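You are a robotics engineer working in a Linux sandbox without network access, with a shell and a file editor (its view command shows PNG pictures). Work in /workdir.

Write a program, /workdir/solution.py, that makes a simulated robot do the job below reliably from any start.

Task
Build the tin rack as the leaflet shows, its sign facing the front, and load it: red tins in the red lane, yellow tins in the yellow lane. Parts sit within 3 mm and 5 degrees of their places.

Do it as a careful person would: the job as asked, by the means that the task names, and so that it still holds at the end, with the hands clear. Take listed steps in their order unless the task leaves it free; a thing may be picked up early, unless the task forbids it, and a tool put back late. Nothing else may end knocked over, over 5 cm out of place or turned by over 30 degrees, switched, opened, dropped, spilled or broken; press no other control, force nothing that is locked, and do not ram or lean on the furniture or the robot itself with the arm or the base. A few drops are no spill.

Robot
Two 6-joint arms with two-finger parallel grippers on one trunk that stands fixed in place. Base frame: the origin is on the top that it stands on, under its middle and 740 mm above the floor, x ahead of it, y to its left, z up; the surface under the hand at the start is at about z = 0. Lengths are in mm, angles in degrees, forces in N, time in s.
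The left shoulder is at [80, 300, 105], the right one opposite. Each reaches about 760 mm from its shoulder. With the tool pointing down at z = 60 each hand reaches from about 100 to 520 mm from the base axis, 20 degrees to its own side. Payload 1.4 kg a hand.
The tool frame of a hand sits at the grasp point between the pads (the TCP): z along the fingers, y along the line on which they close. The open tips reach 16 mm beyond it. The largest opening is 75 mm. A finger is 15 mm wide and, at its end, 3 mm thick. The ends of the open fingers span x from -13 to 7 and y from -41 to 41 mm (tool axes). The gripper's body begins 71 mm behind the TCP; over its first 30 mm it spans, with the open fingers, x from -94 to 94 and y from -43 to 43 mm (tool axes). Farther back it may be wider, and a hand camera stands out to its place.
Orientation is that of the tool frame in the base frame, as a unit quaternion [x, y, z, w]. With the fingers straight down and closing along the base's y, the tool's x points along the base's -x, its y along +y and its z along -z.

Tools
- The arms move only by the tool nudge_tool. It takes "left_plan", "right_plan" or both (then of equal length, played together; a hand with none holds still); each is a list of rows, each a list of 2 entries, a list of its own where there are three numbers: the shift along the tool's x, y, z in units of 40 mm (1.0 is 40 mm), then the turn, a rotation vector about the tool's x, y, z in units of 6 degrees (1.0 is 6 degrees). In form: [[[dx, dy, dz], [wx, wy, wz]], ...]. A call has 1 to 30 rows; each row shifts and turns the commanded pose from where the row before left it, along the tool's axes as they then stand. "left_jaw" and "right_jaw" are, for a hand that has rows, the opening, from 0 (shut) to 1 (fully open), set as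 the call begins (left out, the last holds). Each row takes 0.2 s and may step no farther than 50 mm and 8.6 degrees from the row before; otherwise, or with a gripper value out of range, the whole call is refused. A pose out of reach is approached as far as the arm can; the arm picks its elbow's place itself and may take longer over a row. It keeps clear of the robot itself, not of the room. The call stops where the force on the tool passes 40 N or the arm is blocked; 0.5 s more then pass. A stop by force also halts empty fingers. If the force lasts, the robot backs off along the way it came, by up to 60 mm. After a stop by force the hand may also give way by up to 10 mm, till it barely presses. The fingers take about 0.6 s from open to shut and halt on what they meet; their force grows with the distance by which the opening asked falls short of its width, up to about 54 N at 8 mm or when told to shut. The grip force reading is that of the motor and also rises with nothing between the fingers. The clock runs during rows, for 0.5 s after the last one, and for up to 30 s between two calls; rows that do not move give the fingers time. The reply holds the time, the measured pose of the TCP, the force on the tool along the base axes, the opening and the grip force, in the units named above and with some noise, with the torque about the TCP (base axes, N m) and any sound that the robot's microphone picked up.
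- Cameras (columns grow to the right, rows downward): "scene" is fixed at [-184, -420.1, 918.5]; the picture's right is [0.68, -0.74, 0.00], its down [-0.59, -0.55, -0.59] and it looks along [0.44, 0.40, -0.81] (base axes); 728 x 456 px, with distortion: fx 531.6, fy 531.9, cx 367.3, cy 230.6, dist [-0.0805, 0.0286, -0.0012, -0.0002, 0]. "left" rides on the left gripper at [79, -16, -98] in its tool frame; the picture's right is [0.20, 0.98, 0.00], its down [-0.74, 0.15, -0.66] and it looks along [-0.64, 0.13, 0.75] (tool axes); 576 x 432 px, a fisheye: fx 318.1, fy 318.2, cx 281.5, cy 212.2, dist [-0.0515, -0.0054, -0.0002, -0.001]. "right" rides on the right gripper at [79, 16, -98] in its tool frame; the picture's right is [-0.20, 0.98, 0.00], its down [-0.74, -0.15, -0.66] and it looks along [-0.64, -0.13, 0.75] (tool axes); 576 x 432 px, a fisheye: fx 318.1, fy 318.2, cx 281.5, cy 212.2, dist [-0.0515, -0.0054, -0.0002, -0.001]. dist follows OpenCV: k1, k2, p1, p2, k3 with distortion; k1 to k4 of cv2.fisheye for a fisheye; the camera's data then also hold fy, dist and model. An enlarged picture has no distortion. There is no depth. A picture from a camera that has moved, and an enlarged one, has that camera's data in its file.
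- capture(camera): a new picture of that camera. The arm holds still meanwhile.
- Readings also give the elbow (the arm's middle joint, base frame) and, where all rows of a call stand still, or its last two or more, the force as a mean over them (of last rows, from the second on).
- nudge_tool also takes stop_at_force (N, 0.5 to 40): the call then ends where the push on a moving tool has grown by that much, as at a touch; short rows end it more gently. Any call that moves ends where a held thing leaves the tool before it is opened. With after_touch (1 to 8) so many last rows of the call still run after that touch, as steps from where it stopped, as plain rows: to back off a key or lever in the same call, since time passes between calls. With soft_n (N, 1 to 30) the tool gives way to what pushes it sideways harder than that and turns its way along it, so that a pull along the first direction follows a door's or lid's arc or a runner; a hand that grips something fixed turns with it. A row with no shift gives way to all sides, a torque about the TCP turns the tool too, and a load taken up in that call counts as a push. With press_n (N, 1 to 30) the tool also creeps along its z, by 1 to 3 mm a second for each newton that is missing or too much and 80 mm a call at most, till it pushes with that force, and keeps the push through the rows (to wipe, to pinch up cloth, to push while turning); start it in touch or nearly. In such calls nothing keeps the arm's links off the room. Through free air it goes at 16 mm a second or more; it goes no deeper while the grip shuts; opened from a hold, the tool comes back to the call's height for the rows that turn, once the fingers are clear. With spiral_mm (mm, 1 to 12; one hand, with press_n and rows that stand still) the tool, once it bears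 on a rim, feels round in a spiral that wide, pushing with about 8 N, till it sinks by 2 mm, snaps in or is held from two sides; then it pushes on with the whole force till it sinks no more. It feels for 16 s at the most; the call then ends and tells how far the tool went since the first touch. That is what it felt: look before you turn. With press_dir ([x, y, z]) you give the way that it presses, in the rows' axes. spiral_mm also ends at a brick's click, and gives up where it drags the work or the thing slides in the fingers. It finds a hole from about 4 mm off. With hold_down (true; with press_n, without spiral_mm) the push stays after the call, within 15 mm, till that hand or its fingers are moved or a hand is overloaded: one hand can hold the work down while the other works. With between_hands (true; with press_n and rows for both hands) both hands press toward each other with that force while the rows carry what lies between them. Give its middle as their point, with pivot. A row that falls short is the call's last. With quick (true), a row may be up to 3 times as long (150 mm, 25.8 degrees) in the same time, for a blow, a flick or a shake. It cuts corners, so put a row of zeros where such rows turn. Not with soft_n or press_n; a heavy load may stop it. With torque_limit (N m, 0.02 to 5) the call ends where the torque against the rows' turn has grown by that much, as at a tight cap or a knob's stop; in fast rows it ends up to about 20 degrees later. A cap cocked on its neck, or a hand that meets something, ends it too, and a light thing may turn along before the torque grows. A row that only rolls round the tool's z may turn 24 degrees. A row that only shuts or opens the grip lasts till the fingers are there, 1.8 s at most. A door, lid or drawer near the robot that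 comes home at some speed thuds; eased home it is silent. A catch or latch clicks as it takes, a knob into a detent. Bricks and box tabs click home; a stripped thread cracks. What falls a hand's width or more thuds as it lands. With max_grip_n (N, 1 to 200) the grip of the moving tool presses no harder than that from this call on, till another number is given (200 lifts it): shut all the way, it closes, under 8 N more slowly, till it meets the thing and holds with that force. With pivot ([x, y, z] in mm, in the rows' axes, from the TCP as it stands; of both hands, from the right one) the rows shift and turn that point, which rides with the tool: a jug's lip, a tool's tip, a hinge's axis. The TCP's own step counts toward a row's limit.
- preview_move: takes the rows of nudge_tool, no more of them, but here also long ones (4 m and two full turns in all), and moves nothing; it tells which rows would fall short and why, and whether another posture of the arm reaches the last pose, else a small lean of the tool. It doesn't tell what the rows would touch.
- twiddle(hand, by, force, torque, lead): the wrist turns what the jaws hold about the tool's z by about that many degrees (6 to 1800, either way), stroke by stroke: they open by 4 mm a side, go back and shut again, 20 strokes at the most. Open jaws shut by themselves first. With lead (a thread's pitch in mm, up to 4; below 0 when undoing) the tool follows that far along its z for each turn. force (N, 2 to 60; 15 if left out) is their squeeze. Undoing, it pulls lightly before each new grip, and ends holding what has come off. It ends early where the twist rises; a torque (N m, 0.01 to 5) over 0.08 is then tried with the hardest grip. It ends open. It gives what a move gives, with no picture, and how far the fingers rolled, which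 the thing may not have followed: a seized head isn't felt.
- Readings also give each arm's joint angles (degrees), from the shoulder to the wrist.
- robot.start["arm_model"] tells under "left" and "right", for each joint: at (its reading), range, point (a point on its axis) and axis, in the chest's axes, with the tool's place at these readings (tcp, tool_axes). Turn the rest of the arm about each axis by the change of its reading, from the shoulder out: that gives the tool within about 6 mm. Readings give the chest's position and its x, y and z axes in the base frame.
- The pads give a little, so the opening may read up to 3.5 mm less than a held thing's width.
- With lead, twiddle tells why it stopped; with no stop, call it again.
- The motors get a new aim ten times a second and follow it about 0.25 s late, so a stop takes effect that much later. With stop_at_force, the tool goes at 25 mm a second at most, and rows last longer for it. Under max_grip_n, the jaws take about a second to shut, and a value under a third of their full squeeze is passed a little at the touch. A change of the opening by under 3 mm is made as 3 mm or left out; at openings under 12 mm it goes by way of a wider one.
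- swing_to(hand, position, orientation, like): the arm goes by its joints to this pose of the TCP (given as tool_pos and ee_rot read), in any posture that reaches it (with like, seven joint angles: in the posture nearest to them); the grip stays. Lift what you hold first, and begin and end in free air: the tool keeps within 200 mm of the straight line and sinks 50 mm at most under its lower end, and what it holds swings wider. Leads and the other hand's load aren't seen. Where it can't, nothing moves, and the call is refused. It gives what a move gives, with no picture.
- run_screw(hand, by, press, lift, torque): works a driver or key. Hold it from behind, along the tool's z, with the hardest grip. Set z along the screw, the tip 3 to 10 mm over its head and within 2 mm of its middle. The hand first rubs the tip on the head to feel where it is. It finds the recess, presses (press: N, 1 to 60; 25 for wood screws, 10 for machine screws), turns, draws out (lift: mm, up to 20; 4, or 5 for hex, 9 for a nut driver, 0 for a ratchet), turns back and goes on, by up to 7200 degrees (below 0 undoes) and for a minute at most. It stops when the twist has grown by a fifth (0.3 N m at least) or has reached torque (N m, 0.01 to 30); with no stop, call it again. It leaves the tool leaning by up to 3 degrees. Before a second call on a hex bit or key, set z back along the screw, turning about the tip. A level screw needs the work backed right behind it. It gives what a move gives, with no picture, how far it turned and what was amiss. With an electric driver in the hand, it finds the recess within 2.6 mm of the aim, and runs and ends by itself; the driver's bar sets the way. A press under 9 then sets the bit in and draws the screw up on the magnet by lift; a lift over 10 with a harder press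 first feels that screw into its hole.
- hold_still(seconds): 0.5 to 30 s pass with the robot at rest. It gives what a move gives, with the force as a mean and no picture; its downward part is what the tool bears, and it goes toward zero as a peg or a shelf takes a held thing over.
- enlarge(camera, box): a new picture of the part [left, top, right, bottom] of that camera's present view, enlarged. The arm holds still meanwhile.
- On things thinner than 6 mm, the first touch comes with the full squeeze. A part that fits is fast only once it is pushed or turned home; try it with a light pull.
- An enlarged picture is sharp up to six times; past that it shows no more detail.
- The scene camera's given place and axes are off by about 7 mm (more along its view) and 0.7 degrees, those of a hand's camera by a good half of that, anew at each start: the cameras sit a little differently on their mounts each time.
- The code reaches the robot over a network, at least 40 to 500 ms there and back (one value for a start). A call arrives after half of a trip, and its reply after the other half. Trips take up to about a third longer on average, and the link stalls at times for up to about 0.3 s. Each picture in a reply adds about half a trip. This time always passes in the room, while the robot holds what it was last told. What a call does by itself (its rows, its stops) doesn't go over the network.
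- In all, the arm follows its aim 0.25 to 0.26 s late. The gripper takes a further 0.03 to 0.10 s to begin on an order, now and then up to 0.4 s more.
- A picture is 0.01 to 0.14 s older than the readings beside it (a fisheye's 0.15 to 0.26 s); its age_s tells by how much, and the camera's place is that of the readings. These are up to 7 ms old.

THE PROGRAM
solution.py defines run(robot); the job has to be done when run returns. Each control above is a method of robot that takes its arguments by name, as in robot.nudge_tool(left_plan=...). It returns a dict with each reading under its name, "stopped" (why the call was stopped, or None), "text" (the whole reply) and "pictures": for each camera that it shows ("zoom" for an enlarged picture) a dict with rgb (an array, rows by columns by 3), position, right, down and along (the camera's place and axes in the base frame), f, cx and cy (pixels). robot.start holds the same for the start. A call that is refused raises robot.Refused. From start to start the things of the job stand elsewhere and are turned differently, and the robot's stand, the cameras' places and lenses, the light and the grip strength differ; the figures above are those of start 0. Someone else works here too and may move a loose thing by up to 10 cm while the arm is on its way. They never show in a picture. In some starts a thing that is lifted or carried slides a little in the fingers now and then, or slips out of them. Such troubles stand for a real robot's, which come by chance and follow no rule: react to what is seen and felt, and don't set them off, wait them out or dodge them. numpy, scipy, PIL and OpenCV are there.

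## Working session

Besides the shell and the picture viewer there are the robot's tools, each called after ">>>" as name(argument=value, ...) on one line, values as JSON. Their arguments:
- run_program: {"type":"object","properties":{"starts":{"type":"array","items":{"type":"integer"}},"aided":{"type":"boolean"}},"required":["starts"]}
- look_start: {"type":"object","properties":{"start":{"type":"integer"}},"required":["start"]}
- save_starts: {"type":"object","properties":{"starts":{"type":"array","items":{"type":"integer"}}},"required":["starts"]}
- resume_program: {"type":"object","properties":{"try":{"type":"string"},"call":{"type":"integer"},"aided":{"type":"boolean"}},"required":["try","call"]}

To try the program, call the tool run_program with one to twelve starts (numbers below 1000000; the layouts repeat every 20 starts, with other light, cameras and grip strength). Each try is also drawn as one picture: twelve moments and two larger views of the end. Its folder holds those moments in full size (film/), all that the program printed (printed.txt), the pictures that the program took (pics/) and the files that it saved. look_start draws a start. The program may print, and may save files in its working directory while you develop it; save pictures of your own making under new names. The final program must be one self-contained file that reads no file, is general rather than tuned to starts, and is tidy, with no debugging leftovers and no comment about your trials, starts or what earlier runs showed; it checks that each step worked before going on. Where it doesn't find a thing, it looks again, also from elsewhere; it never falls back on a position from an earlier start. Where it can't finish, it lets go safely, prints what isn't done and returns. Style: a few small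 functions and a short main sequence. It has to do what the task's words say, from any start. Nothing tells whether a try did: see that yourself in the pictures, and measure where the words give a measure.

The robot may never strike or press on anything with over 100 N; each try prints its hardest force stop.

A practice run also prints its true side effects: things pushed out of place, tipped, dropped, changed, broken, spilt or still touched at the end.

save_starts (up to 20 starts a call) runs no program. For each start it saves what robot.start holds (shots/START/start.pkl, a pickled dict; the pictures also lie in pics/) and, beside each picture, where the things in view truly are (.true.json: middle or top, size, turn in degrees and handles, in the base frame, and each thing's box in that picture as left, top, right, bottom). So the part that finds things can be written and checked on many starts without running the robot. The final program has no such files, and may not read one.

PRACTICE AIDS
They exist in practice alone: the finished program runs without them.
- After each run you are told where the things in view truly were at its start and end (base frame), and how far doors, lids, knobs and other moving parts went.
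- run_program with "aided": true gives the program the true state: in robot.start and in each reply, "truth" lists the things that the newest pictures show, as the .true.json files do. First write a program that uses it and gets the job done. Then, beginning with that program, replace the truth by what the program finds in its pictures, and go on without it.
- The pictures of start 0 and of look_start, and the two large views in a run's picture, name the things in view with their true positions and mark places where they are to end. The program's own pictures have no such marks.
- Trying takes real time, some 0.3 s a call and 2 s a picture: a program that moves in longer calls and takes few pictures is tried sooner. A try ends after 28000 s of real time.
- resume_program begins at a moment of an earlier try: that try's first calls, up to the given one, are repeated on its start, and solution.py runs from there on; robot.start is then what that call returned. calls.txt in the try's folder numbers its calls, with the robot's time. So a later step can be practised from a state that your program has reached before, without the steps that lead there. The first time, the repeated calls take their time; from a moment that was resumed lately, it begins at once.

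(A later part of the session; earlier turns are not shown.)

```bash
cd /workdir; cat src/g_look.py; cat src/i_job.py
```

```text
# ---------------------------------------------------------------- finding things

ON_TABLE, NUDGED, LYING = (8, 8, 0.2, 0.05, 0.05, 4), (6, 6, 3, 3, 3, 5), (7, 7, 1, 0.01, 0.5, 5)
TWO_WAYS = [np.eye(4), turn(Z, 180)]

# How a thing shows from above: coloured patches at a level, the least share of its edges that must match,
# the ways round that it may lie, and the heights at which it may rest, each with its doubts.
Looks = namedtuple("Looks", "patches level least ways rests")
LOOKS = {BASE: Looks([(0, 200, 244)], TOP, 0.86, TWO_WAYS + [turn(Z, yaw) @ shift(y=-18) for yaw in (90, 270)],
                     [(0, ON_TABLE), (12, (10, 10, 8, 5, 5, 5))]),
         KIT: Looks([(-23, 196, 12), (23, 196, 12)], 38, 0.76, [way @ shift(y=46) for way in TWO_WAYS],
                    [(0, ON_TABLE)]),
         RAMP: Looks([(0, 152, 36)], 24, 0.8, TWO_WAYS, [(4, (7, 7, 5, 3, 3, 5)), (TOP, (7, 7, 8, 8, 6, 5))]),
         **{tin: Looks([(0, 64, 52)], 42, 0.8, [np.eye(4)],
                       [(36, LYING), (TIN_R, LYING), (60, (7, 7, 12, 0.01, 8, 5))]) for tin in TINS.values()}}
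TABLE_VIEWS = [(330, -200), (300, -380), (500, -330), (220, -150), (300, 60), (300, 300)]


def look_at(arm, point, distance, swing=0.0, steep=15.0):
    bearing = own_bearing(arm, point) + swing
    for spread, margin, share in ((20, 40, 1), (35, 25, 0.9), (70, 25, 0.8), (180, 20, 0.7)):
        for _, q in vantages(arm, point, share * distance, bearing, steep, spread, margin):
            return travel(arm, q, opening=75)
    raise Mishap("no view of that place")


def own_bearing(arm, point):
    return np.degrees(np.arctan2(*(point - SHOULDER[arm.side])[1::-1]))


def locate(part, picture, guesses, grace=0.0):
    """Take the best fit from some guesses (pose, doubts) for a part, if it is a good one."""
    world, fits, before = part.world, [], (part.parent, part.anchor, part.world.x.copy(), part.world.P.copy())
    for guess in guesses:
        part.put(*guess)
        fits.append(world.measure(part, picture))
    fit, (T, sigmas) = max(zip(fits, guesses), key=lambda option: merit(option[0]))
    part.known = sound(fit, LOOKS[part.shape].least - grace) and fit.cover > 0.75
    if part.known:
        part.put(T, np.multiply(sigmas, (5, 5, 1, 1, 1, 3)))
        world.learn(picture.eye, part, fit)
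    else:
        part.parent, part.anchor, world.x, world.P = before
    return part.known


def spot(parts, picture):
    """Find in one picture as many as show of some like parts that aren't known yet."""
    arm, world, shape = picture.eye, parts[0].world, parts[0].shape
    looks = LOOKS[shape]
    rests = looks.rests if world.troubles else looks.rests[:1]
    for T in sightings(picture, arm.camera(), world.blockers(arm), shape.colour, looks.patches, looks.level):
        missing = [part for part in parts if not part.known]
        taken = [part for part in world.parts if part.known and part.shape is shape]
        on_leaflet = T[0, 3] > 500 and T[1, 3] > world.base.pose()[1, 3] - 215
        if missing and not on_leaflet and all(np.linalg.norm((part.pose() - T)[:2, 3]) > 30 for part in taken):
            guesses = [(T @ shift(z=level) @ way, sigmas) for level, sigmas in rests for way in looks.ways]
            locate(missing[0], picture, guesses)


def views(world, places, arm=None):
    """Pictures of the places from above, then again from other sides."""
    for swing, place in product((0, 50, -50), places):
        point, free = np.array([*place, 20.0]), [one for one in world.arms if not one.load]
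        eye = arm or min(free, key=lambda one: np.linalg.norm(point - SHOULDER[one.side]))
        with suppress(Mishap):
            make_way(eye.other, point)
            look_at(eye, point, 400, swing)
            yield eye.snap()


def search(arm, groups, places):
    """Look round till all parts of the groups are found."""
    for picture in views(arm.world, places, arm):
        for parts in groups:
            if not all(part.known for part in parts):
                spot(parts, picture)
        if all(part.known for parts in groups for part in parts):
            return
    raise Mishap("not all the parts are found")


def study(arm, part, swings, distance=340.0):
    """Look at a part from several sides, which also tells the arm's errors."""
    for swing in swings:
        with suppress(Mishap):
            make_way(arm.other, part.pose()[:3, 3])
            look_at(arm, part.pose()[:3, 3], distance, swing, 28)
            arm.world.see(part, arm.snap())


def tell_ends(arm, ramp):
    """From above a ramp looks much the same either way round, so look at it from its side."""
    T = ramp.pose()
    make_way(arm.other, T[:3, 3])
    look_at(arm, T[:3, 3], 280, np.clip((heading(T) - own_bearing(arm, T[:3, 3])) % 180 - 90, -65, 65), 45)
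    middle, normal = shift(z=(RAMP_LOW + RAMP_HIGH) / 2), np.array([-SLOPE, 0, 1]) / np.hypot(SLOPE, 1)
    guesses = [(T @ middle @ turn(normal, yaw) @ inv(middle), (4, 4, 4, 2, 3, 3)) for yaw in (0, 180)]
    if not locate(ramp, arm.snap(), guesses, 0.06 * min(arm.world.troubles, 3)):
        raise Mishap("the ramp is not where it was")
    log("NOTE ends", round(wrap(heading(ramp.pose()) - heading(T))), vector_of(inv(turn(Z, heading(ramp.pose()))) @ ramp.pose())[2:5])


def make_way(arm, *points):
    """Take an arm out to its own side, if it is near one of the points."""
    side = np.sign(SHOULDER[arm.side][1])
    out = max([300] + [side * point[1] + 230 for point in points])
    if side * arm.pose()[1, 3] < out - 20:
        travel(arm, arm.nearest(shift(340, side * out, 170) @ DOWN))


def find_carrier(part, picture):
    """Find the base or the parts board, with all that stands in it, within a hand's width of where it was."""
    world, eye, whole = part.world, picture.eye, Shape(part.shape.name)
    pieces = [part] + part.contents
    for piece in pieces:
        whole.add(piece.shape, inv(part.pose()) @ piece.pose())
    cov, solids = np.diag(np.square((14, 14, 2, 0.4, 0.4, 4))), world.blockers(eye, *pieces)
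    fits = []
    for offset in sorted(product(range(-80, 81, 40), repeat=2), key=np.linalg.norm):
        if not any(sound(fit, 0.85) for fit in fits):
            fits.append(fit_shape(picture, whole, inv(eye.camera()) @ part.pose() @ shift(*offset), cov, solids))
    fit = max(fits, key=merit)
    if sound(fit, 0.6):
        T = eye.camera() @ fit.pose
        part.put(shift(*T[:2, 3]) @ turn(Z, heading(T)), ON_TABLE)
        world.learn(eye, part, fit)
    return sound(fit, 0.6)


def find_again(part):
    """Look for a part that has gone missing: where it was last, then all over the table."""
    world, last = part.world, part.pose()[:2, 3]
    places = [last] + sorted(np.array(TABLE_VIEWS), key=lambda place: np.linalg.norm(place - last))[:5]
    for i, picture in enumerate(views(world, places)):
        if i % len(places) == 0:
            if part.parent is world.kit:
                find_carrier(world.kit, picture)
            upright = part is world.base or part.parent is world.kit
            part.known = world.see(part, picture, least=0.7, doubts=[ON_TABLE if upright else NUDGED])
            if not part.known and part.contents:
                part.known = find_carrier(part, picture)
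        if not part.known and part.shape in LOOKS:
            spot([part], picture)
        if part.known:
            return bound_table(world)
    raise Mishap(f"the {part.shape.name} can't be found")


def bound_table(world):
    """The leaflet stands somewhere behind the base and the red tins, and a basket beyond the parts board."""
    backs = [part.pose()[0, 3] + 50 for part in world.parts if part.shape is TINS["red"]]
    world.leaflet[0] = max(world.leaflet[0], world.base.pose()[0, 3] + 130, *backs)
    basket = apply(world.kit.pose(), corners((-200, 200), (165, 500), (0, 100)))
    world.surroundings = standing_things(world.leaflet) + [hull(basket)]


def survey(world):
    """Find the base and all the parts."""
    left, right = world.arms
    for arm in world.arms:
        world.see(arm, arm.lens)
        arm.line(arm.pose() @ shift(60, 0, -35), 30)
    base, kit = Part(world, BASE), Part(world, KIT)
    world.base, world.kit = base, kit
    search(left, [[base]], [(320, 60), (330, -10), (330, 130)])
    study(left, base, (40, -40))
    search(left, [[kit]], [(x, base.pose()[1, 3] + y) for x, y in ((330, 290), (290, 260), (370, 320))])
    study(left, kit, (45,), 380)
    kit.shape, plates = BARE_BOARD, [Part(world, shape) for shape, _ in PLATES]
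    for plate, (_, y) in zip(plates, PLATES):
        plate.put(kit.pose() @ shift(0, y, BOARD), (0.7, 0.3, 0.1, 0.3, 0.05, 0.2), kit)
    study(right, base, (0, -40, 40))
    ramps = [Part(world, RAMP) for _ in range(2)]
    reds, yellows = ([Part(world, TINS[colour]) for _ in range(3)] for colour in ("red", "yellow"))
    search(right, [reds, yellows, ramps], TABLE_VIEWS[:4])
    world.leaflet = [450, base.pose()[1, 3]]
    bound_table(world)
    return ramps, plates[3:], plates[1:3], plates[0], reds, yellows


# ---------------------------------------------------------------- the job

ALONG = turn(Z, 90)
Step = namedtuple("Step", "arm part home seats")


def snug_step(arm, part, home, depth, rests=()):
    return Step(arm, part, home, [Seat(home, 0, depth)] + list(rests))


def tin_step(arm, tin, x, k):
    """Tin number k of a lane is let go a little uphill of where it will come to rest."""
    middle = TOP - 5 + (RAMP_LOW + RAMP_HIGH) / 2 + TIN_R * np.hypot(1, SLOPE)
    on_ramp = lambda y: shift(x, y, middle + SLOPE * (y - RAMP_Y))
    y = WALL_Y - NOTCH + 3 + TIN_R + k * 2 * TIN_R / np.hypot(1, SLOPE)
    releases = product([6.5], (0, 5, 10, 15, 20), [16]) if k == 2 else product((14, 22, 32), (0, 10), [1])
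    depth = lambda y: TOP - 8 + np.interp(y - WALL_Y, (-66, 74), (LOW, HIGH)) + TIN_R - on_ramp(y)[2, 3]
    seats = [Seat(shift(z=high) @ on_ramp(y + spare) @ turn(X, roll), spare / 150, depth(y + spare) - high)
             for spare, roll, high in releases]
    return Step(arm, tin, on_ramp(y), seats)


def leaflet(world, ramps, walls, bars, sign, reds, yellows):
    """The steps in the leaflet's order, with the parts' places in the base's frame."""
    left, right = world.arms
    rests = [Seat(shift(60, 0, TOP) @ turn(Z, yaw), 0.6 if 45 <= yaw <= 90 else 0.85)
             for yaw in (50, 65, 120, 135, -50, -65, -120, -135, 30, 150, -30, -150)]
    steps = [snug_step(right, ramp, shift(x, RAMP_Y, TOP - 5) @ ALONG, 5, rests) for ramp, x in zip(ramps, (-40, 40))]
    steps += [snug_step(left, wall, shift(x, WALL_Y, TOP - 8) @ ALONG, 8) for wall, x in zip(walls, (-PITCH, 0, PITCH))]
    steps += [snug_step(left, bar, shift(0, WALL_Y + y, TOP - 8 + top - 28), 28)
              for bar, y, top in zip(bars[::-1], (NOTCH, -NOTCH), (HIGH, LOW))]
    steps += [snug_step(left, sign, shift(0, SIGN_Y, TOP - 9.5), 9.5)]
    return steps + [tin_step(right, tin, x, k) for tins, x in ((reds, -40), (yellows, 40))
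                    for k, tin in enumerate(sorted(tins, key=lambda tin: -tin.pose()[0, 3]))]


def tin_board(world):
    """The board that the tins lie on, as a solid."""
    poses = [part.pose() for part in world.parts if part.shape.round]
    margin = corners((-45, 45), (-55, 55), (0, BOARD))
    return hull(np.vstack([apply(shift(*T[:2, 3]) @ turn(Z, heading(T)), margin) for T in poses]))


def turning_way(base, yaw, z, arm, tool):
    """The room to spare, and the poses by which the base is carried at a height, turned by yaw and set down."""
    start, obstacles = base.pose(), Obstacles(arm, [base, arm.other], -99, [tin_board(base.world)])
    here, homes = start[:2, 3], corners(range(285, 335, 15), start[1, 3] + np.arange(-100, 101, 5), [0])[:, :2]
    at = lambda place, height, share: shift(*place, height) @ turn(Z, heading(start) + share * yaw)

    def room(way, enough=7):
        reach = min(room_of(arm.joints(T @ tool)) for T in way) - 4
        gap = min(obstacles.gap(T, BASE.rim) for T in way) - 7 if reach > -3 else -99
        return min(2 * reach, gap + 2 * min(reach, 0), enough)

    def way_over(spot):
        way = [at(place, z, 0) for place in np.linspace(here, spot, 6)]
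        way += [at(spot, z, share) for share in np.linspace(0, 1, 13)]
        return way + [at(place, z, 1) for place in np.linspace(spot, home, 6)]

    def comfort(place):
        spare = min(room([at(place, 0, 1)], 25), 4 * room([at(place, z, 1)]) + 10)
        halfway = abs(wrap(heading(start) + yaw + 90)) > 45
        return spare - abs(place[0] - 300) / 8 - (abs(place[1]) / 5 if halfway else abs(place[1] - 50) / 50)

    home = max(homes, key=comfort)
    spots = product(range(200, 310, 20), home[1] + np.arange(-70, 71, 10))
    spot = max(spots, key=lambda place: room(way_over(place)[::3], 25))
    way = way_over(spot) + [at(home, height, 1) for height in np.linspace(z, -2, 5)]
    return room(way) - (z - 26) / 12, way, arm, tool


def turn_base(base):
    """Take the bare base by its middle rib and turn its front toward the robot, by a quarter turn or so at most."""
    wanted, options = wrap(-90 - heading(base.pose())), []
    tools = [shift(z=TOP + 10) @ turn(Z, side) @ DOWN for side in (90, -90)]
    for yaw in (wanted, 0.87 * wanted) if abs(wanted) < 110 else (wanted / 2, wanted / 2 - 180 * np.sign(wanted)):
        if not options or max(options, key=first)[0] < -1.5:
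            options += [turning_way(base, yaw, *how) for how in product((26, 38, 55, 75), base.world.arms, tools)]
    room, way, arm, tool = max(options, key=first)
    log("turn", round(room, 1), round(heading(way[-1])), way[8][:3, 3], way[-1][:3, 3], arm.side)
    if room < -7:
        raise Mishap("there is no room to turn the base")
    make_way(arm.other, base.pose()[:3, 3], way[8][:3, 3])
    pick(base, Grip(1, arm, np.eye(4), tool, None), way[0][2, 3] - base.pose()[2, 3])
    path = [arm.nearest(T @ inv(base.pose()) @ arm.pose()) for T in way[:1] * 4 + way]
    for i in range(0, len(path), 5):
        arm.swing(path[i:i + 5], touching=i + 5 >= len(path))
        log("base", vector_of(base.pose()), arm.sag)
    check_grip(arm, base)
    let_go(arm, base)
    base.put(way[-1] @ shift(z=2), ON_TABLE)
    base.known = False


def askew(base):
    return abs(wrap(heading(base.pose()) + 90)) > 22 or base.points()[:, 2].max() > TOP + 5.5


def guess_landing(step):
    """A part that was lost just over its seat, or over the place it came from, has most likely dropped in there."""
    part, base = step.part, step.part.world.base
    if part.origin and not part.parent:
        for T, parent in (part.origin[1:], (base.pose() @ step.home, base)):
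            if misfit(part, T)[0] < 20:
                part.put(T, (4, 1, 1, 1, 1, 1), parent)


def at_home(step):
    across, up = misfit(step.part, step.part.world.base.pose() @ step.home)
    log("home?", step.part.known, vector_of(inv(step.part.world.base.pose() @ step.home) @ step.part.pose()), round(across, 1), round(up, 1))
    wide, high = (12, 5) if step.part.shape.round else (6, 2.7)
    return step.part.parent is step.part.world.base and across < wide and -SUNK < up < high


def look_over(world, parts, swing=0):
    """Measure some parts of the rack with both cameras."""
    base = world.base
    for arm in world.arms:
        look_at(arm, apply(base.pose(), (0, 0, 45)), 380, swing * np.sign(SHOULDER[arm.side][1]), 45)
    pictures = [arm.snap(np.vstack([part.points() for part in [base] + base.contents])) for arm in world.arms]
    world.see(base, *pictures, doubts=[(3, 3, 0, 0, 0, 2)])
    for part in parts:
        part.doubt((0.5, 1, 3, 2, 1.5, 0.5))
    return all([world.see(part, *pictures, least=0.7, doubts=[NUDGED]) for part in parts])


def second_look(step):
    """Measure a placed part afresh from other sides; the sign from further to the front."""
    part, base = step.part, step.part.world.base
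    part.put(base.pose() @ step.home, (2, 0.3, 0.3, 0.3, 0.3, 0.3), base)
    part.known = False
    part.known = look_over(part.world, [part], 25 if part.shape is SIGN else 0)
    log("NOTE second look", part.known)


def bring(step):
    """Take the step's part, unless a hand has it already, put it down and see where it has come to rest."""
    part, world = step.part, step.part.world
    if part.parent in world.arms:
        grip = held_grip(part, step.seats)
        if grip.ease < -0.8 or world.troubles % 4 == 3:
            return put_back(grip.arm)
        watch(part, grip)
    else:
        if part.shape is RAMP:
            tell_ends(step.arm, part)
        worthwhile = [seat for seat in step.seats if seat.depth or misfit(part, world.base.pose() @ seat.pose)[0] > 30]
        grip = choose_grip(step.arm, part, worthwhile)
        watch(part, grip)
        pick(part, grip)
    arm = grip.arm
    place(arm, part, grip.seat)
    if part.shape.round:
        part.put(world.base.pose() @ step.home, (1.5, 2, 1, 0.01, 1, 1), world.base)
    if grip.seat.depth:
        part.known = part.shape is not SIGN and behold(arm, part, [NUDGED])
        if not (part.shape.round or part.known and at_home(step)):
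            second_look(step)
    else:
        part.put(world.base.pose() @ grip.seat.pose, (2, 2, 0.3, 0.2, 0.2, 1), world.base)


def back_off(world):
    """Note any load that is lost, and raise any hand that is close to something."""
    for arm in world.arms:
        if arm.load:
            with suppress(Mishap):
                check_grip(arm, arm.load)
        obstacles = Obstacles(arm)
        rise = 0 if world.base.known else 115 - apply(arm.pose(), obstacles.points)[:, 2].min()
        if rise > 0 or obstacles.gap(arm.pose()) < 12:
            arm.line(shift(z=max(rise, 30)) @ arm.pose())


def untangle(world):
    """Take empty hands to their own sides."""
    for arm in world.arms * 2:
        if not arm.load:
            with suppress(Mishap):
                make_way(arm)


def advance(step):
    """Do the next thing that the step needs. True once its part is seen in its place."""
    part, base = step.part, step.part.world.base
    if base.parent:
        put_back(base.parent)
    elif not base.known:
        find_again(base)
    elif askew(base) and not base.contents:
        turn_base(base)
    elif not part.known:
        guess_landing(step)
        find_again(part)
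    elif at_home(step):
        return True
    else:
        bring(step)
    return False


def do(step):
    """Work on a step till its part is seen in its place, starting over after each mishap."""
    world, troubled = step.part.world, None
    world.troubles = 0
    for _ in range(16):
        try:
            if troubled:
                back_off(world)
            if troubled and world.troubles % 2 == 0:
                untangle(world)
            if advance(step):
                return
            troubled = None
        except (Mishap, world.robot.Refused) as mishap:
            log("MISHAP", mishap); trouble(step, mishap)
            world.troubles, troubled = world.troubles + 1, mishap
    raise Mishap(troubled or f"the {step.part.shape.name} doesn't stay in its place")


def press(step):
    """Press a bar down with shut fingers, over the wall where it stands highest."""
    arm, bar = step.arm, step.part
    rise = lambda x: apply(inv(bar.world.base.pose() @ step.home) @ bar.pose(), (x, 0, 0))[2] - abs(x) / 40
    top = bar.pose() @ shift(max((-PITCH, 0, PITCH), key=rise), 0, 36)
    make_way(arm.other, top[:3, 3])
    obstacles, options = Obstacles(arm, [bar]), []
    for yaw, tilt in product(range(0, 360, 45), range(-30, 31, 10)):
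        T = top @ turn(Z, yaw) @ DOWN @ turn(Y, tilt) @ shift(z=-16)
        options.append((ease_of(obstacles, T, hand_shape(0).rim, 20) - abs(tilt) / 100, inv(bar.pose()) @ T))
    tool = max(options, key=first)[1]
    way = lambda: [arm.nearest(shift(z=height) @ bar.pose() @ tool) for height in np.arange(15, -26, -2.5)]
    travel(arm, way()[0], opening=0)
    bar.world.see(bar, arm.snap())
    arm.line(shift(z=15) @ bar.pose() @ tool)
    lower(arm, way())
    log("pressed", vector_of(inv(bar.pose() @ tool) @ arm.pose()))
    arm.line(shift(z=40) @ arm.pose())
    bar.put(bar.world.base.pose() @ step.home, (0.5, 1, 3, 2, 1.5, 0.5), bar.world.base)


def secure(steps):
    """Loading may lever a wall up, and a bar with it. Check the bars, and press them home if need be."""
    world = steps[0].part.world
    for swing in (0, 25, -25, 10, -10):
        with suppress(Mishap):
            if look_over(world, built(world, BAR), swing):
                high = [step for step in steps if step.part.shape is BAR and not at_home(step)]
                if not high:
                    return
                press(high[-1])
    raise Mishap("the cross bars are not seen to sit right")


def withdraw(world):
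    """Put back whatever is still held and take the hands clear."""
    for arm in world.arms * 2:
        with suppress(Mishap, world.robot.Refused):
            back_off(world)
            if arm.load:
                put_back(arm)
            travel(arm, arm.park)


def run(robot):
    world, undone = World(robot), ["everything"]
    try:
        steps = leaflet(world, *survey(world))
        undone = [step.part.shape.name for step in steps] + ["the last check"]
        for step in steps:
            do(step)
            undone.pop(0)
        secure(steps)
        print("The rack is built and loaded.")
    except (Mishap, robot.Refused) as mishap:
        print(f"Stopped because {mishap}. Not done: {', '.join(undone)}.")
    withdraw(world)
```

```bash
cd /workdir; D=$(ls -d runs/053_start154* | tail -1); ls $D | head -80; python3 mont.py v/m.jpg 2 1.0 1.0 $D/o017.jpg $D/o018.jpg $D/o019.jpg $D/o021.jpg; cat src/c_vision.py
```

```text
calls.txt
ck_0_46.pkl
ck_0m1_49.pkl
ck_0m2_55.pkl
ck_0m3_61.pkl
ck_0m4_67.pkl
ck_0m5_73.pkl
ck_0m6_79.pkl
ck_0m7_85.pkl
ck_0m8_91.pkl
film
film.png
log.txt
m001_0.pkl
m002_0.pkl
m003_0.pkl
m003_1.pkl
m003_2.pkl
m003_3.pkl
m004_0.pkl
m005_0.pkl
m006_0.pkl
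m006_1.pkl
m007_0.pkl
m008_0.pkl
m009_0.pkl
m010_0.pkl
m011_0.pkl
m011_1.pkl
m011_2.pkl
m011_3.pkl
m011_4.pkl
m011_5.pkl
m011_6.pkl
m011_7.pkl
m011_8.pkl
m012_0.pkl
m012_1.pkl
m012_10.pkl
m012_11.pkl
m012_12.pkl
m012_13.pkl
m012_14.pkl
m012_15.pkl
m012_16.pkl
m012_2.pkl
m012_3.pkl
m012_4.pkl
m012_5.pkl
m012_6.pkl
m012_7.pkl
m012_8.pkl
m012_9.pkl
m013_0.pkl
m013_1.pkl
m013_2.pkl
m013_3.pkl
m013_4.pkl
m014_0.pkl
m014_1.pkl
m014_2.pkl
m014_3.pkl
m015_0.pkl
m015_1.pkl
m016_0.pkl
m016_1.pkl
m016_2.pkl
m016_3.pkl
m016_4.pkl
m016_5.pkl
m017_0.pkl
m017_1.pkl
m018_0.pkl
m019_0.pkl
m019_1.pkl
m020_0.pkl
m021_0.pkl
m021_1.pkl
m022_0.pkl
m023_0.pkl


# ---------------------------------------------------------------- pictures and edges

COLOURS = {"blue": [(-1, 1, 0.06), (0, 1, -0.14)],
           "green": [(-1, 0, 0.12), (0, -1, 0.16)],
           "red": [(1, 0.7, 0.36)],
           "yellow": [(-1.5, -1, 0.42), (1, 0, 0.0)],
           "brown": [(1, 0.45, 0.09), (0, -1, 0.26), (-1, -0.7, -0.3)],
           "wood": [(0, -1, 0.24), (1, 0, 0.02), (0, 1, -1.2)],
           "cream": [(1, 0, -0.08), (-1, 0, -0.35), (0, 1, -0.5), (0, -1, 0.0)]}
EDGE_NOISE, FIT_FLOOR = 0.8, np.diag([0.1, 0.1, 0.1, 0.04, 0.04, 0.04]) ** 2

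# Of count edge samples in view, a share matches; support: that share for the direction that is least pinned down;
# cover: how much of the shape is in view.
Fit = namedtuple("Fit", "pose information gradient share support count cover")


def sample(image, uv):
    uv = uv.astype(np.float32)
    return cv2.remap(image, uv[..., 0], uv[..., 1], cv2.INTER_LINEAR, borderMode=cv2.BORDER_REPLICATE)


def likeness(rgb, colour):
    """From 0 to 1, how well pixels lie within a colour's bounds on log red over green and log blue over green."""
    r, g, b = np.moveaxis(np.log(rgb + 2), -1, 0)
    inside = np.min([u * (r - g) + v * (b - g) - bound for u, v, bound in COLOURS[colour]], 0)
    return np.clip(inside / 0.08 + 0.5, 0, 1) * (rgb.max(-1) > 10)


class Picture:
    """A picture of a hand camera, whole (fisheye) or enlarged (no distortion)."""

    def __init__(self, data, eye):
        self.eye = eye
        self.image = cv2.GaussianBlur(data["rgb"].astype(np.float32), (0, 0), 0.7)
        self.f, self.centre = np.array([data["f"], data.get("fy", data["f"])]), np.array([data["cx"], data["cy"]])
        self.dist = data["dist"] if data.get("model") == "fisheye" else None
        self.pose = shift(*data["position"])
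        self.pose[:3, :3] = Rot.from_matrix(np.c_[data["right"], data["down"], data["along"]]).as_matrix()

    def project(self, points):
        r = np.hypot(points[..., 0], points[..., 1]) + 1e-9
        a = np.minimum(np.arctan2(r, points[..., 2]), 1.4)
        radius = np.tan(a) if self.dist is None else a * np.polyval(np.r_[self.dist[::-1], 1], a * a)
        return points[..., :2] * (radius / r)[..., None] * self.f + self.centre

    def shows(self, points):
        uv = self.project(points)
        inside = (uv > 4).all(-1) & (uv < np.array(self.image.shape[1::-1]) - 5).all(-1)
        return inside & (points[..., 2] > 0.54 * np.linalg.norm(points, axis=-1))


def hidden(points, solids):
    """Which points, in the camera's frame, lie behind one of the solids: (pose, planes, margin) each."""
    covered = np.zeros(len(points), bool)
    for T, planes, margin in solids:
        normals = planes[:, :3] @ T[:3, :3].T
        at_lens = planes[:, 3] - normals @ T[:3, 3] - margin
        slope = points @ normals.T + 1e-12
        reach = -at_lens / slope
        covered |= np.where(slope < 0, reach, 0).max(1) < np.minimum(np.where(slope > 0, reach, 1).min(1), 1)
    return covered


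def facing_edges(picture, shape, M):
    """The edge samples that would show if nothing were in the way, with the shape at M in the camera's frame."""
    edges = shape.edges
    to_lens = inv(M)[:3, 3] - edges[:, :3]
    scale = picture.f[0] / (to_lens ** 2).sum(1)
    a, b = (to_lens * edges[:, 6:9]).sum(1) * scale, (to_lens * edges[:, 9:]).sum(1) * scale
    edges = edges[(a * b <= 0) | (np.minimum(a, b) > 3)]
    own = [] if shape.name == "hand" else [(M, planes, -0.4) for planes in shape.solids]
    return edges[~hidden(apply(M, edges[:, :3]), own)]


def seen_edges(picture, shape, M, solids):
    edges = facing_edges(picture, shape, M)
    edges = edges[picture.shows(apply(M, edges[:, :3]))]
    return edges[~hidden(apply(M, edges[:, :3]), solids)]


def edge_motion(picture, M, edges):
    """Each edge sample's pixel, the way along and across it, and how a small move of the shape shifts it across."""
    points = apply(M, edges[:, :3])
    uv = picture.project(points)
    G = np.stack([picture.project(points + 0.1 * M[:3, i]) - uv for i in range(3)], -1) * 10
    along = np.einsum("nij,nj->ni", G, edges[:, 3:6])
    along /= np.linalg.norm(along, axis=1, keepdims=True) + 1e-9
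    across = along[:, ::-1] * [-1, 1]
    g = np.einsum("ni,nij->nj", across, G)
    return uv, along, across, np.c_[g, np.radians(np.cross(edges[:, :3], g))]


def edge_profiles(picture, shape, M, edges, reach, step):
    """Contrast across each edge sample, counting only where the shape's colour is on the inner side."""
    uv, along, across, J = edge_motion(picture, M, edges)
    offsets = np.arange(-reach - step, reach + 1.1 * step, step)
    line = uv[:, None] + offsets[:, None] * across[:, None]
    colours = sum(sample(picture.image, line + a * along[:, None]) for a in (-1.5, 0, 1.5)) / 3
    contrast = np.linalg.norm(colours[:, 2:] - colours[:, :-2], axis=2) / (2 * step)
    if shape.painted:
        to_lens, faces = inv(M)[:3, 3] - edges[:, :3], (edges[:, 6:9], edges[:, 9:])
        outline = (to_lens * faces[0]).sum(1) * (to_lens * faces[1]).sum(1) < 0
        outward = (J[:, :3] * sum(n / np.linalg.norm(n, axis=1, keepdims=True) for n in faces)).sum(1) * outline
        before, after = (likeness(sample(picture.image, line[:, 1:-1] + d * across[:, None]), shape.colour)
                         for d in (-2, 2))
        coloured = np.maximum(before * (outward >= 0)[:, None], after * (outward <= 0)[:, None])
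        contrast *= np.where(abs(edges[:, :1]) < shape.painted, 0.1 + 0.9 * coloured, 0.5)
    return offsets[1:-1], contrast, J


def search_pose(picture, shape, guess, cov, solids, rng):
    """The pose with the most contrast along the shape's edges, among ever closer random draws."""
    M, root, W = guess, np.linalg.cholesky(cov), inv(cov)
    for _ in range(6):
        edges = seen_edges(picture, shape, M, solids)
        edges = edges[::len(edges) // 250 + 1]
        if len(edges) < 8:
            break
        _, contrast, J = edge_profiles(picture, shape, M, edges, 60, 1.0)
        spread = np.sqrt(((J @ root) ** 2).sum(1).mean())
        if spread < 0.5:
            break
        blur = np.clip(spread / 4, 0.7, 4)
        gain = cv2.GaussianBlur(contrast / (contrast + 8), (1, 2 * int(3 * blur) + 1)[::-1], blur)
        gain -= cv2.blur(gain, (2 * int(4 * blur) + 5, 1))
        draws = np.vstack([np.zeros(6), rng.standard_normal((3000, 6)) @ root.T])
        score = gain[np.arange(len(J)), np.clip(np.rint(draws @ J.T).astype(int) + 60, 0, 120)].mean(1)
        total = draws + vector_of(inv(guess) @ M)
        M = M @ pose_of(draws[np.argmax(score - 0.002 / blur * ((total @ W) * total).sum(1))])
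        root = root @ np.linalg.cholesky(inv(np.eye(6) + root.T @ J.T @ J @ root / len(J) / (0.3 * spread) ** 2))
    return M


def refine_pose(picture, shape, M, guess, cov, solids):
    """Robust least squares from the shape's edges to the nearest edges of the picture."""
    W = inv(cov)
    for reach in (4, 3, 2, 2):
        edges = seen_edges(picture, shape, M, solids)
        if len(edges) < 8:
            return Fit(guess, np.zeros((6, 6)), np.zeros(6), 0.0, 0.0, 0, 0.0)
        offsets, contrast, J = edge_profiles(picture, shape, M, edges, reach + 1, 0.5)
        inner = contrast[:, 1:-1]
        peaks = inner * (inner >= contrast[:, :-2]) * (inner >= contrast[:, 2:])
        k = (peaks * np.exp(-0.5 * (offsets[1:-1] / reach) ** 2)).argmax(1) + 1
        a, b, c = (contrast[np.arange(len(k)), k + i] for i in (-1, 0, 1))
        found = offsets[k] + np.clip(0.25 * (a - c) / np.minimum(a - 2 * b + c, -1e-6), -0.5, 0.5)
        strength = b / (b + 8) * (peaks.max(1) > 2.5)
        step, start = np.zeros(6), vector_of(inv(guess) @ M)
        for _ in range(6):
            w = strength / (1 + ((found - J @ step) / (0.25 * reach + 0.1)) ** 2) ** 2 / EDGE_NOISE ** 2
            H = J.T @ (J * w[:, None])
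            step = np.linalg.solve(H + W, J.T @ (w * found) - W @ start)
        M = M @ pose_of(step)
    error = found - J @ step
    within = max(1.6 if shape.round else 1, 0.3 * np.median(np.linalg.norm(J[:, :3], axis=1)))
    hits = (abs(error) < within) & (strength > 0)
    floor = 1.5 * np.mean(J[:, :3] ** 2) * np.eye(6)
    support = eigh(J[hits].T @ J[hits] + floor, J.T @ J + floor, eigvals_only=True)[0]
    cover = len(edges) / len(facing_edges(picture, shape, M))
    return Fit(M, H, J.T @ (w * error), hits.mean(), support, len(edges), cover)


def merit(fit):
    return (2 * fit.share + fit.support) / 3 * fit.cover ** 0.3


def surprise(fit, guess, cov):
    """The square of the fit's distance from the guess, in standard deviations."""
    off = vector_of(inv(guess) @ fit.pose)
    return off @ inv(cov + 9 * FIT_FLOOR) @ off


def sound(fit, least, sure=0.95):
    """Enough edges match, and either they pin the pose down in every direction or nearly all of them match."""
    return fit.count >= 20 and fit.share >= least and (fit.support >= 0.3 or fit.share >= sure)


def fit_shape(picture, shape, guess, cov, solids):
    """The best of several fits. With a wide doubt they set out from poses drawn at random.

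    Long edges match anywhere along their length, so a poor fit is also slid along the shape's axes.
    """
    refine = lambda start: refine_pose(picture, shape, start, guess, cov, solids)
    fine = lambda fit: min(fit.share, fit.support + 0.3) >= 0.86
    rng, fits, wide = np.random.default_rng(0), [refine(guess)], np.trace(cov[3:, 3:]) > 100
    while len(fits) < 2 or len(fits) < (24 if wide else 5) and not any(map(fine, fits)):
        start = guess @ pose_of(rng.multivariate_normal(np.zeros(6), cov)) if wide and len(fits) > 1 else guess
        fits.append(refine(search_pose(picture, shape, start, cov * (0.3 if wide else 1), solids, rng)))
    best = max(fits, key=merit)
    for axis in (X, Y):
        if best.count and not fine(best):
            slides = np.arange(3, 3 * np.sqrt(axis @ cov[:3, :3] @ axis) + 1, 3)
            fits = [refine(best.pose @ shift(*way * slide * axis)) for slide in slides for way in (1, -1)]
            best = max([best] + fits, key=lambda fit: merit(fit) - 0.003 * surprise(fit, guess, cov))
    return best


def sightings(picture, camera, solids, colour, patches, level):
    """Places and headings, best first, where rectangles (y, length, width) at a height stand out in a colour."""
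    xs, ys = np.arange(60, 740, 4), np.arange(-640, 700, 4)
    points = apply(inv(camera), corners(xs, ys, [level]))
    likely = likeness(sample(picture.image, picture.project(points).reshape(len(xs), -1, 2)), colour)
    clear = picture.shows(points) & ~hidden(points, solids) & (np.linalg.norm(points, axis=1) < 700)
    view = np.where(clear.reshape(likely.shape), likely, 0.25).astype(np.float32)
    near, scores = corners(*[np.arange(-180, 181, 4)] * 2, [0]), []
    for yaw in range(0, 180, 5):
        x, y, _ = apply(turn(Z, -yaw), near).T.reshape(3, 91, 91)
        outside = np.min([np.maximum(abs(x) - length / 2, abs(y - at) - width / 2) for at, length, width in patches], 0)
        inner, ring = outside <= 0, (outside > 5) & (outside < 18)
        scores.append(cv2.filter2D(view, -1, inner / inner.sum() - ring / ring.sum()))
    best, yaws, found = np.max(scores, 0), 5 * np.argmax(scores, 0), []
    while best.max() > 0.25 and len(found) < 6:
        i, j = np.unravel_index(best.argmax(), best.shape)
        found.append(shift(xs[i], ys[j]) @ turn(Z, yaws[i, j]))
        x, y, _ = abs(apply(inv(found[-1]), corners(xs, ys, [0])).T.reshape(3, *best.shape))
        best[(x < 0.7 * patches[0][1]) & (y < max(0.7 * patches[0][2], 20))] = 0
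    return found
```

View /workdir/v/m.jpg

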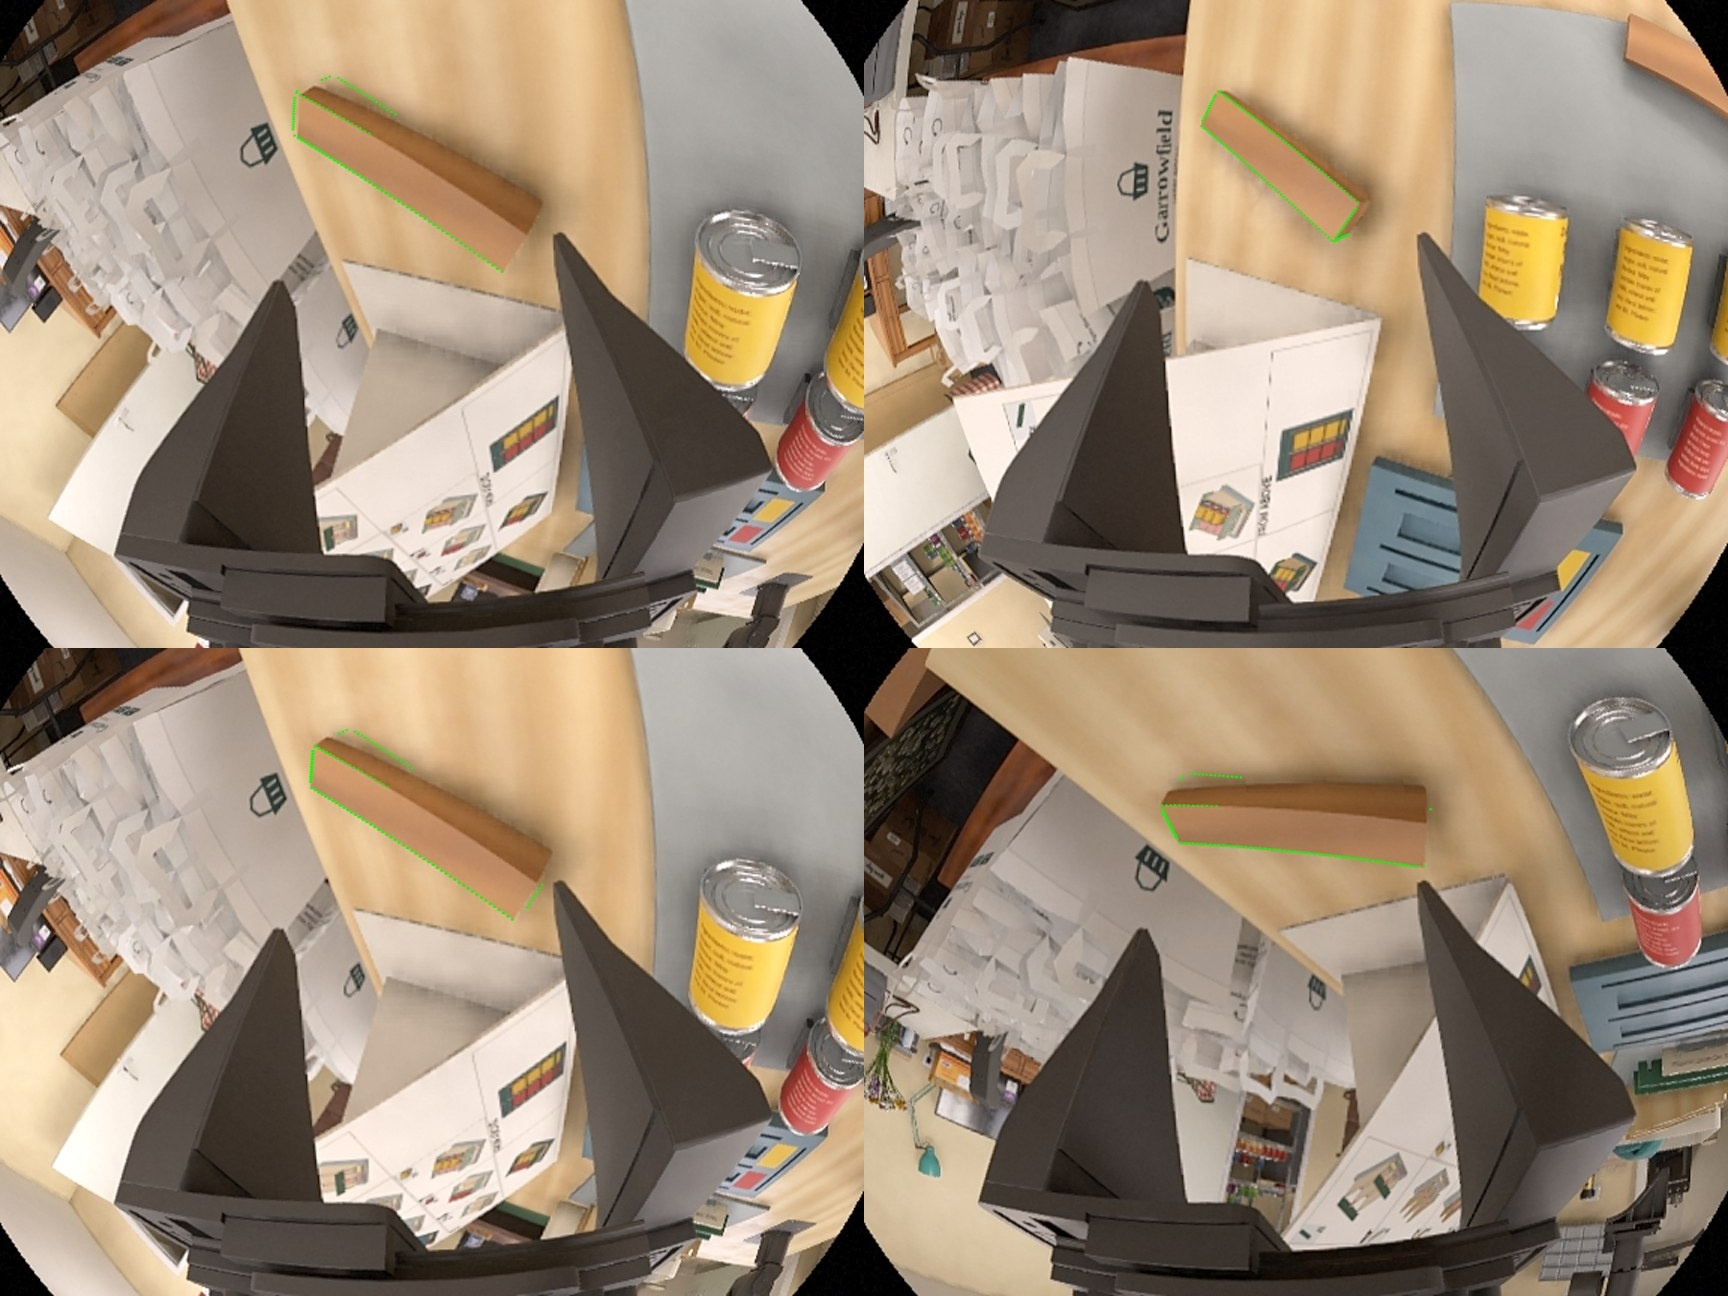

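```bash
cd /workdir; cat src/d_world.py; cat ckl.py; grep -n "def standing_things" -A14 src/*.py
```

```text
# ---------------------------------------------------------------- what is known of arms and parts

class World:
    """One Kalman filter over the arms' errors and the poses of the parts."""

    def __init__(self, robot):
        self.robot, self.x, self.P, self.parts, self.troubles = robot, np.zeros(0), np.zeros((0, 0)), [], 0
        self.left, self.right = Arm(self, "left"), Arm(self, "right")
        self.arms, self.surroundings = (self.left, self.right), standing_things()

    def unknowns(self, sigmas):
        index = len(self.x) + np.arange(len(sigmas))
        self.x, self.P = np.r_[self.x, np.zeros(len(sigmas))], block_diag(self.P, np.diag(np.square(sigmas)))
        return index

    def forget(self, index, keep, sigmas):
        """Keep only a share of what is known of some unknowns, and add new doubt."""
        keep = np.broadcast_to(keep, len(index))
        self.x[index] *= keep
        self.P[index] *= keep[:, None]
        self.P[:, index] *= keep
        self.P[index, index] += np.square(sigmas)

    def linearise(self, relation, index, x):
        M = relation(x)
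        J = np.zeros((6, len(x)))
        for i in index:
            J[:, i] = vector_of(inv(M) @ relation(x + 0.01 * (np.arange(len(x)) == i))) * 100
        return M, J

    def relation(self, eye, thing):
        index = np.unique(np.r_[eye.chain(), eye.mount_error, thing.chain()])
        return lambda x: inv(eye.camera(x)) @ thing.pose(x), index

    def expect(self, eye, thing):
        """The pose of a thing in a hand camera's frame, and its covariance."""
        M, J = self.linearise(*self.relation(eye, thing), self.x)
        return M, J @ self.P @ J.T + 1e-4 * np.eye(6)

    def learn(self, eye, thing, fit):
        damp = inv(np.eye(6) + fit.information @ FIT_FLOOR)
        H, g, x = damp @ fit.information, damp @ fit.gradient, self.x
        for _ in range(3):
            M, J = self.linearise(*self.relation(eye, thing), x)
            K = self.P @ J.T @ inv(np.eye(6) + H @ J @ self.P @ J.T)
            x = self.x + K @ (g - H @ (vector_of(inv(fit.pose) @ M) - J @ (x - self.x)))
        P = self.P - K @ H @ J @ self.P
        self.x, self.P = x, (P + P.T) / 2

    def blockers(self, eye, *things):
        """The solids that may hide some things from a camera, in that camera's frame."""
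        to_camera = inv(eye.camera())
        others = [other for other in self.parts + list(self.arms) if other not in things and other.known]
        margins = [1.5 if other in self.arms else 0.0 if other.shape is BASE else 0.8 for other in others]
        poses = [to_camera @ other.pose() for other in others]
        solids = [(T, planes, m) for other, T, m in zip(others, poses, margins) for planes in other.shape.solids]
        return solids + [(to_camera, planes, 0.0) for planes in eye.other.limbs()]

    def measure(self, thing, picture):
        return fit_shape(picture, thing.shape, *self.expect(picture.eye, thing), self.blockers(picture.eye, thing))

    def match(self, thing, picture, least, sure):
        """Fit a thing in a picture and learn from a sound fit. Gives whether it is sound, a score and its weight."""
        fit = self.measure(thing, picture)
        good = sound(fit, least, sure) and surprise(fit, *self.expect(picture.eye, thing)) < 30
        if good:
            self.learn(picture.eye, thing, fit)
        return good, (2 * fit.share + fit.support) / 3, min(fit.count, 50) + 1

    def see(self, thing, *pictures, least=0.6, doubts=(), sure=0.95):
        """Find a thing in pictures. If it fits poorly where expected, try each doubt and keep what fits best."""
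        x, P = self.x.copy(), self.P.copy()
        good, scores, weights = zip(*[self.match(thing, picture, least, sure) for picture in pictures])
        best = np.average(scores, weights=weights) + (0.05 if any(good) else 0), any(good), self.x, self.P
        for sigmas, (leading, *others) in product(doubts, permutations(range(len(pictures)))):
            if best[0] > 0.75 and best[1]:
                break
            self.x, self.P = x.copy(), P.copy()
            thing.doubt(sigmas)
            good, score, _ = self.match(thing, pictures[leading], max(least, 0.72), sure)
            if good:
                scores = [score] + [self.match(thing, pictures[i], least, sure)[1] for i in others]
                score = np.average(scores, weights=np.take(weights, [leading, *others]))
                log("doubt", sigmas, pictures[leading].eye.side, round(score, 2), "against", round(best[0], 2), best[1])
                best = max(best, (score, True, self.x, self.P), key=first)
        _, seen, self.x, self.P = best
        return seen


class Part:
    """A thing of the job. Its pose is kept relative to what carries it: the table, the base or a hand."""

    def __init__(self, world, shape):
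        self.world, self.shape, self.known, self.parent, self.anchor = world, shape, False, None, np.eye(4)
        self.error, self.origin = world.unknowns(np.ones(6)), None
        world.parts.append(self)

    @property
    def contents(self):
        return [part for part in self.world.parts if part.parent is self]

    def chain(self):
        return np.r_[self.error, self.parent.chain()] if self.parent else self.error

    def pose(self, x=None):
        x = self.world.x if x is None else x
        return (self.parent.pose(x) if self.parent else np.eye(4)) @ self.anchor @ pose_of(x[self.error])

    def points(self):
        return apply(self.pose(), self.shape.rim)

    def put(self, T, sigmas, parent=None):
        """Start afresh from the pose T in the robot's frame."""
        self.known, self.parent, self.anchor = True, parent, inv(parent.pose()) @ T if parent else T
        self.world.forget(self.error, 0, sigmas)

    def doubt(self, sigmas):
        self.world.forget(self.error, 1, sigmas)
# load core + dev helpers offline; world(run,k) restores a checkpoint
import os,glob,sys
os.environ['OMP_NUM_THREADS']='1'
src=''.join(open(f).read() for f in sorted(glob.glob('/workdir/src/[a-x]_*.py')))+'\n'+open('/workdir/devrun.py').read().replace("open('log.txt','w')","open('/dev/null','w')")
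exec(compile(src,'all','exec'))
World.measure=_measure
def load(run,k):
    w,(found,k0)=restore(glob.glob(f'/workdir/runs/{run}*/ck_{k}_*.pkl')[0],None)
    return w,leaflet(w,*found)
src/f_plan.py:42:def standing_things(leaflet=None):
src/f_plan.py-43-    """The camera mast, the arms' feet and the leaflet, given by the middle of its foot.
src/f_plan.py-44-
src/f_plan.py-45-    Till that is known, a slab covers all the parts too.
src/f_plan.py-46-    """
src/f_plan.py-47-    x, y, wide = (440, 60, 330) if leaflet is None else (*leaflet, 240)
src/f_plan.py-48-    foot = np.vstack([corners((20, 134), (250, 362), (0, 115)), corners((20, 110), (250, 362), [160])])
src/f_plan.py-49-    stand = np.vstack([corners((x + back, 750), (y - wide, y + wide), [z]) for back, z in ((0, 0), (160, 280))])
src/f_plan.py-50-    solids = [corners((-200, 35), (-60, 60), (0, 900)), foot, foot * (1, -1, 1), stand]
src/f_plan.py-51-    if leaflet is None:
src/f_plan.py-52-        solids.append(corners((100, 700), (-600, 800), (0, 95)))
src/f_plan.py-53-    return [hull(points) for points in solids]
src/f_plan.py-54-
src/f_plan.py-55-
src/f_plan.py-56-def waypoint(arm, goal, size, rng):
```

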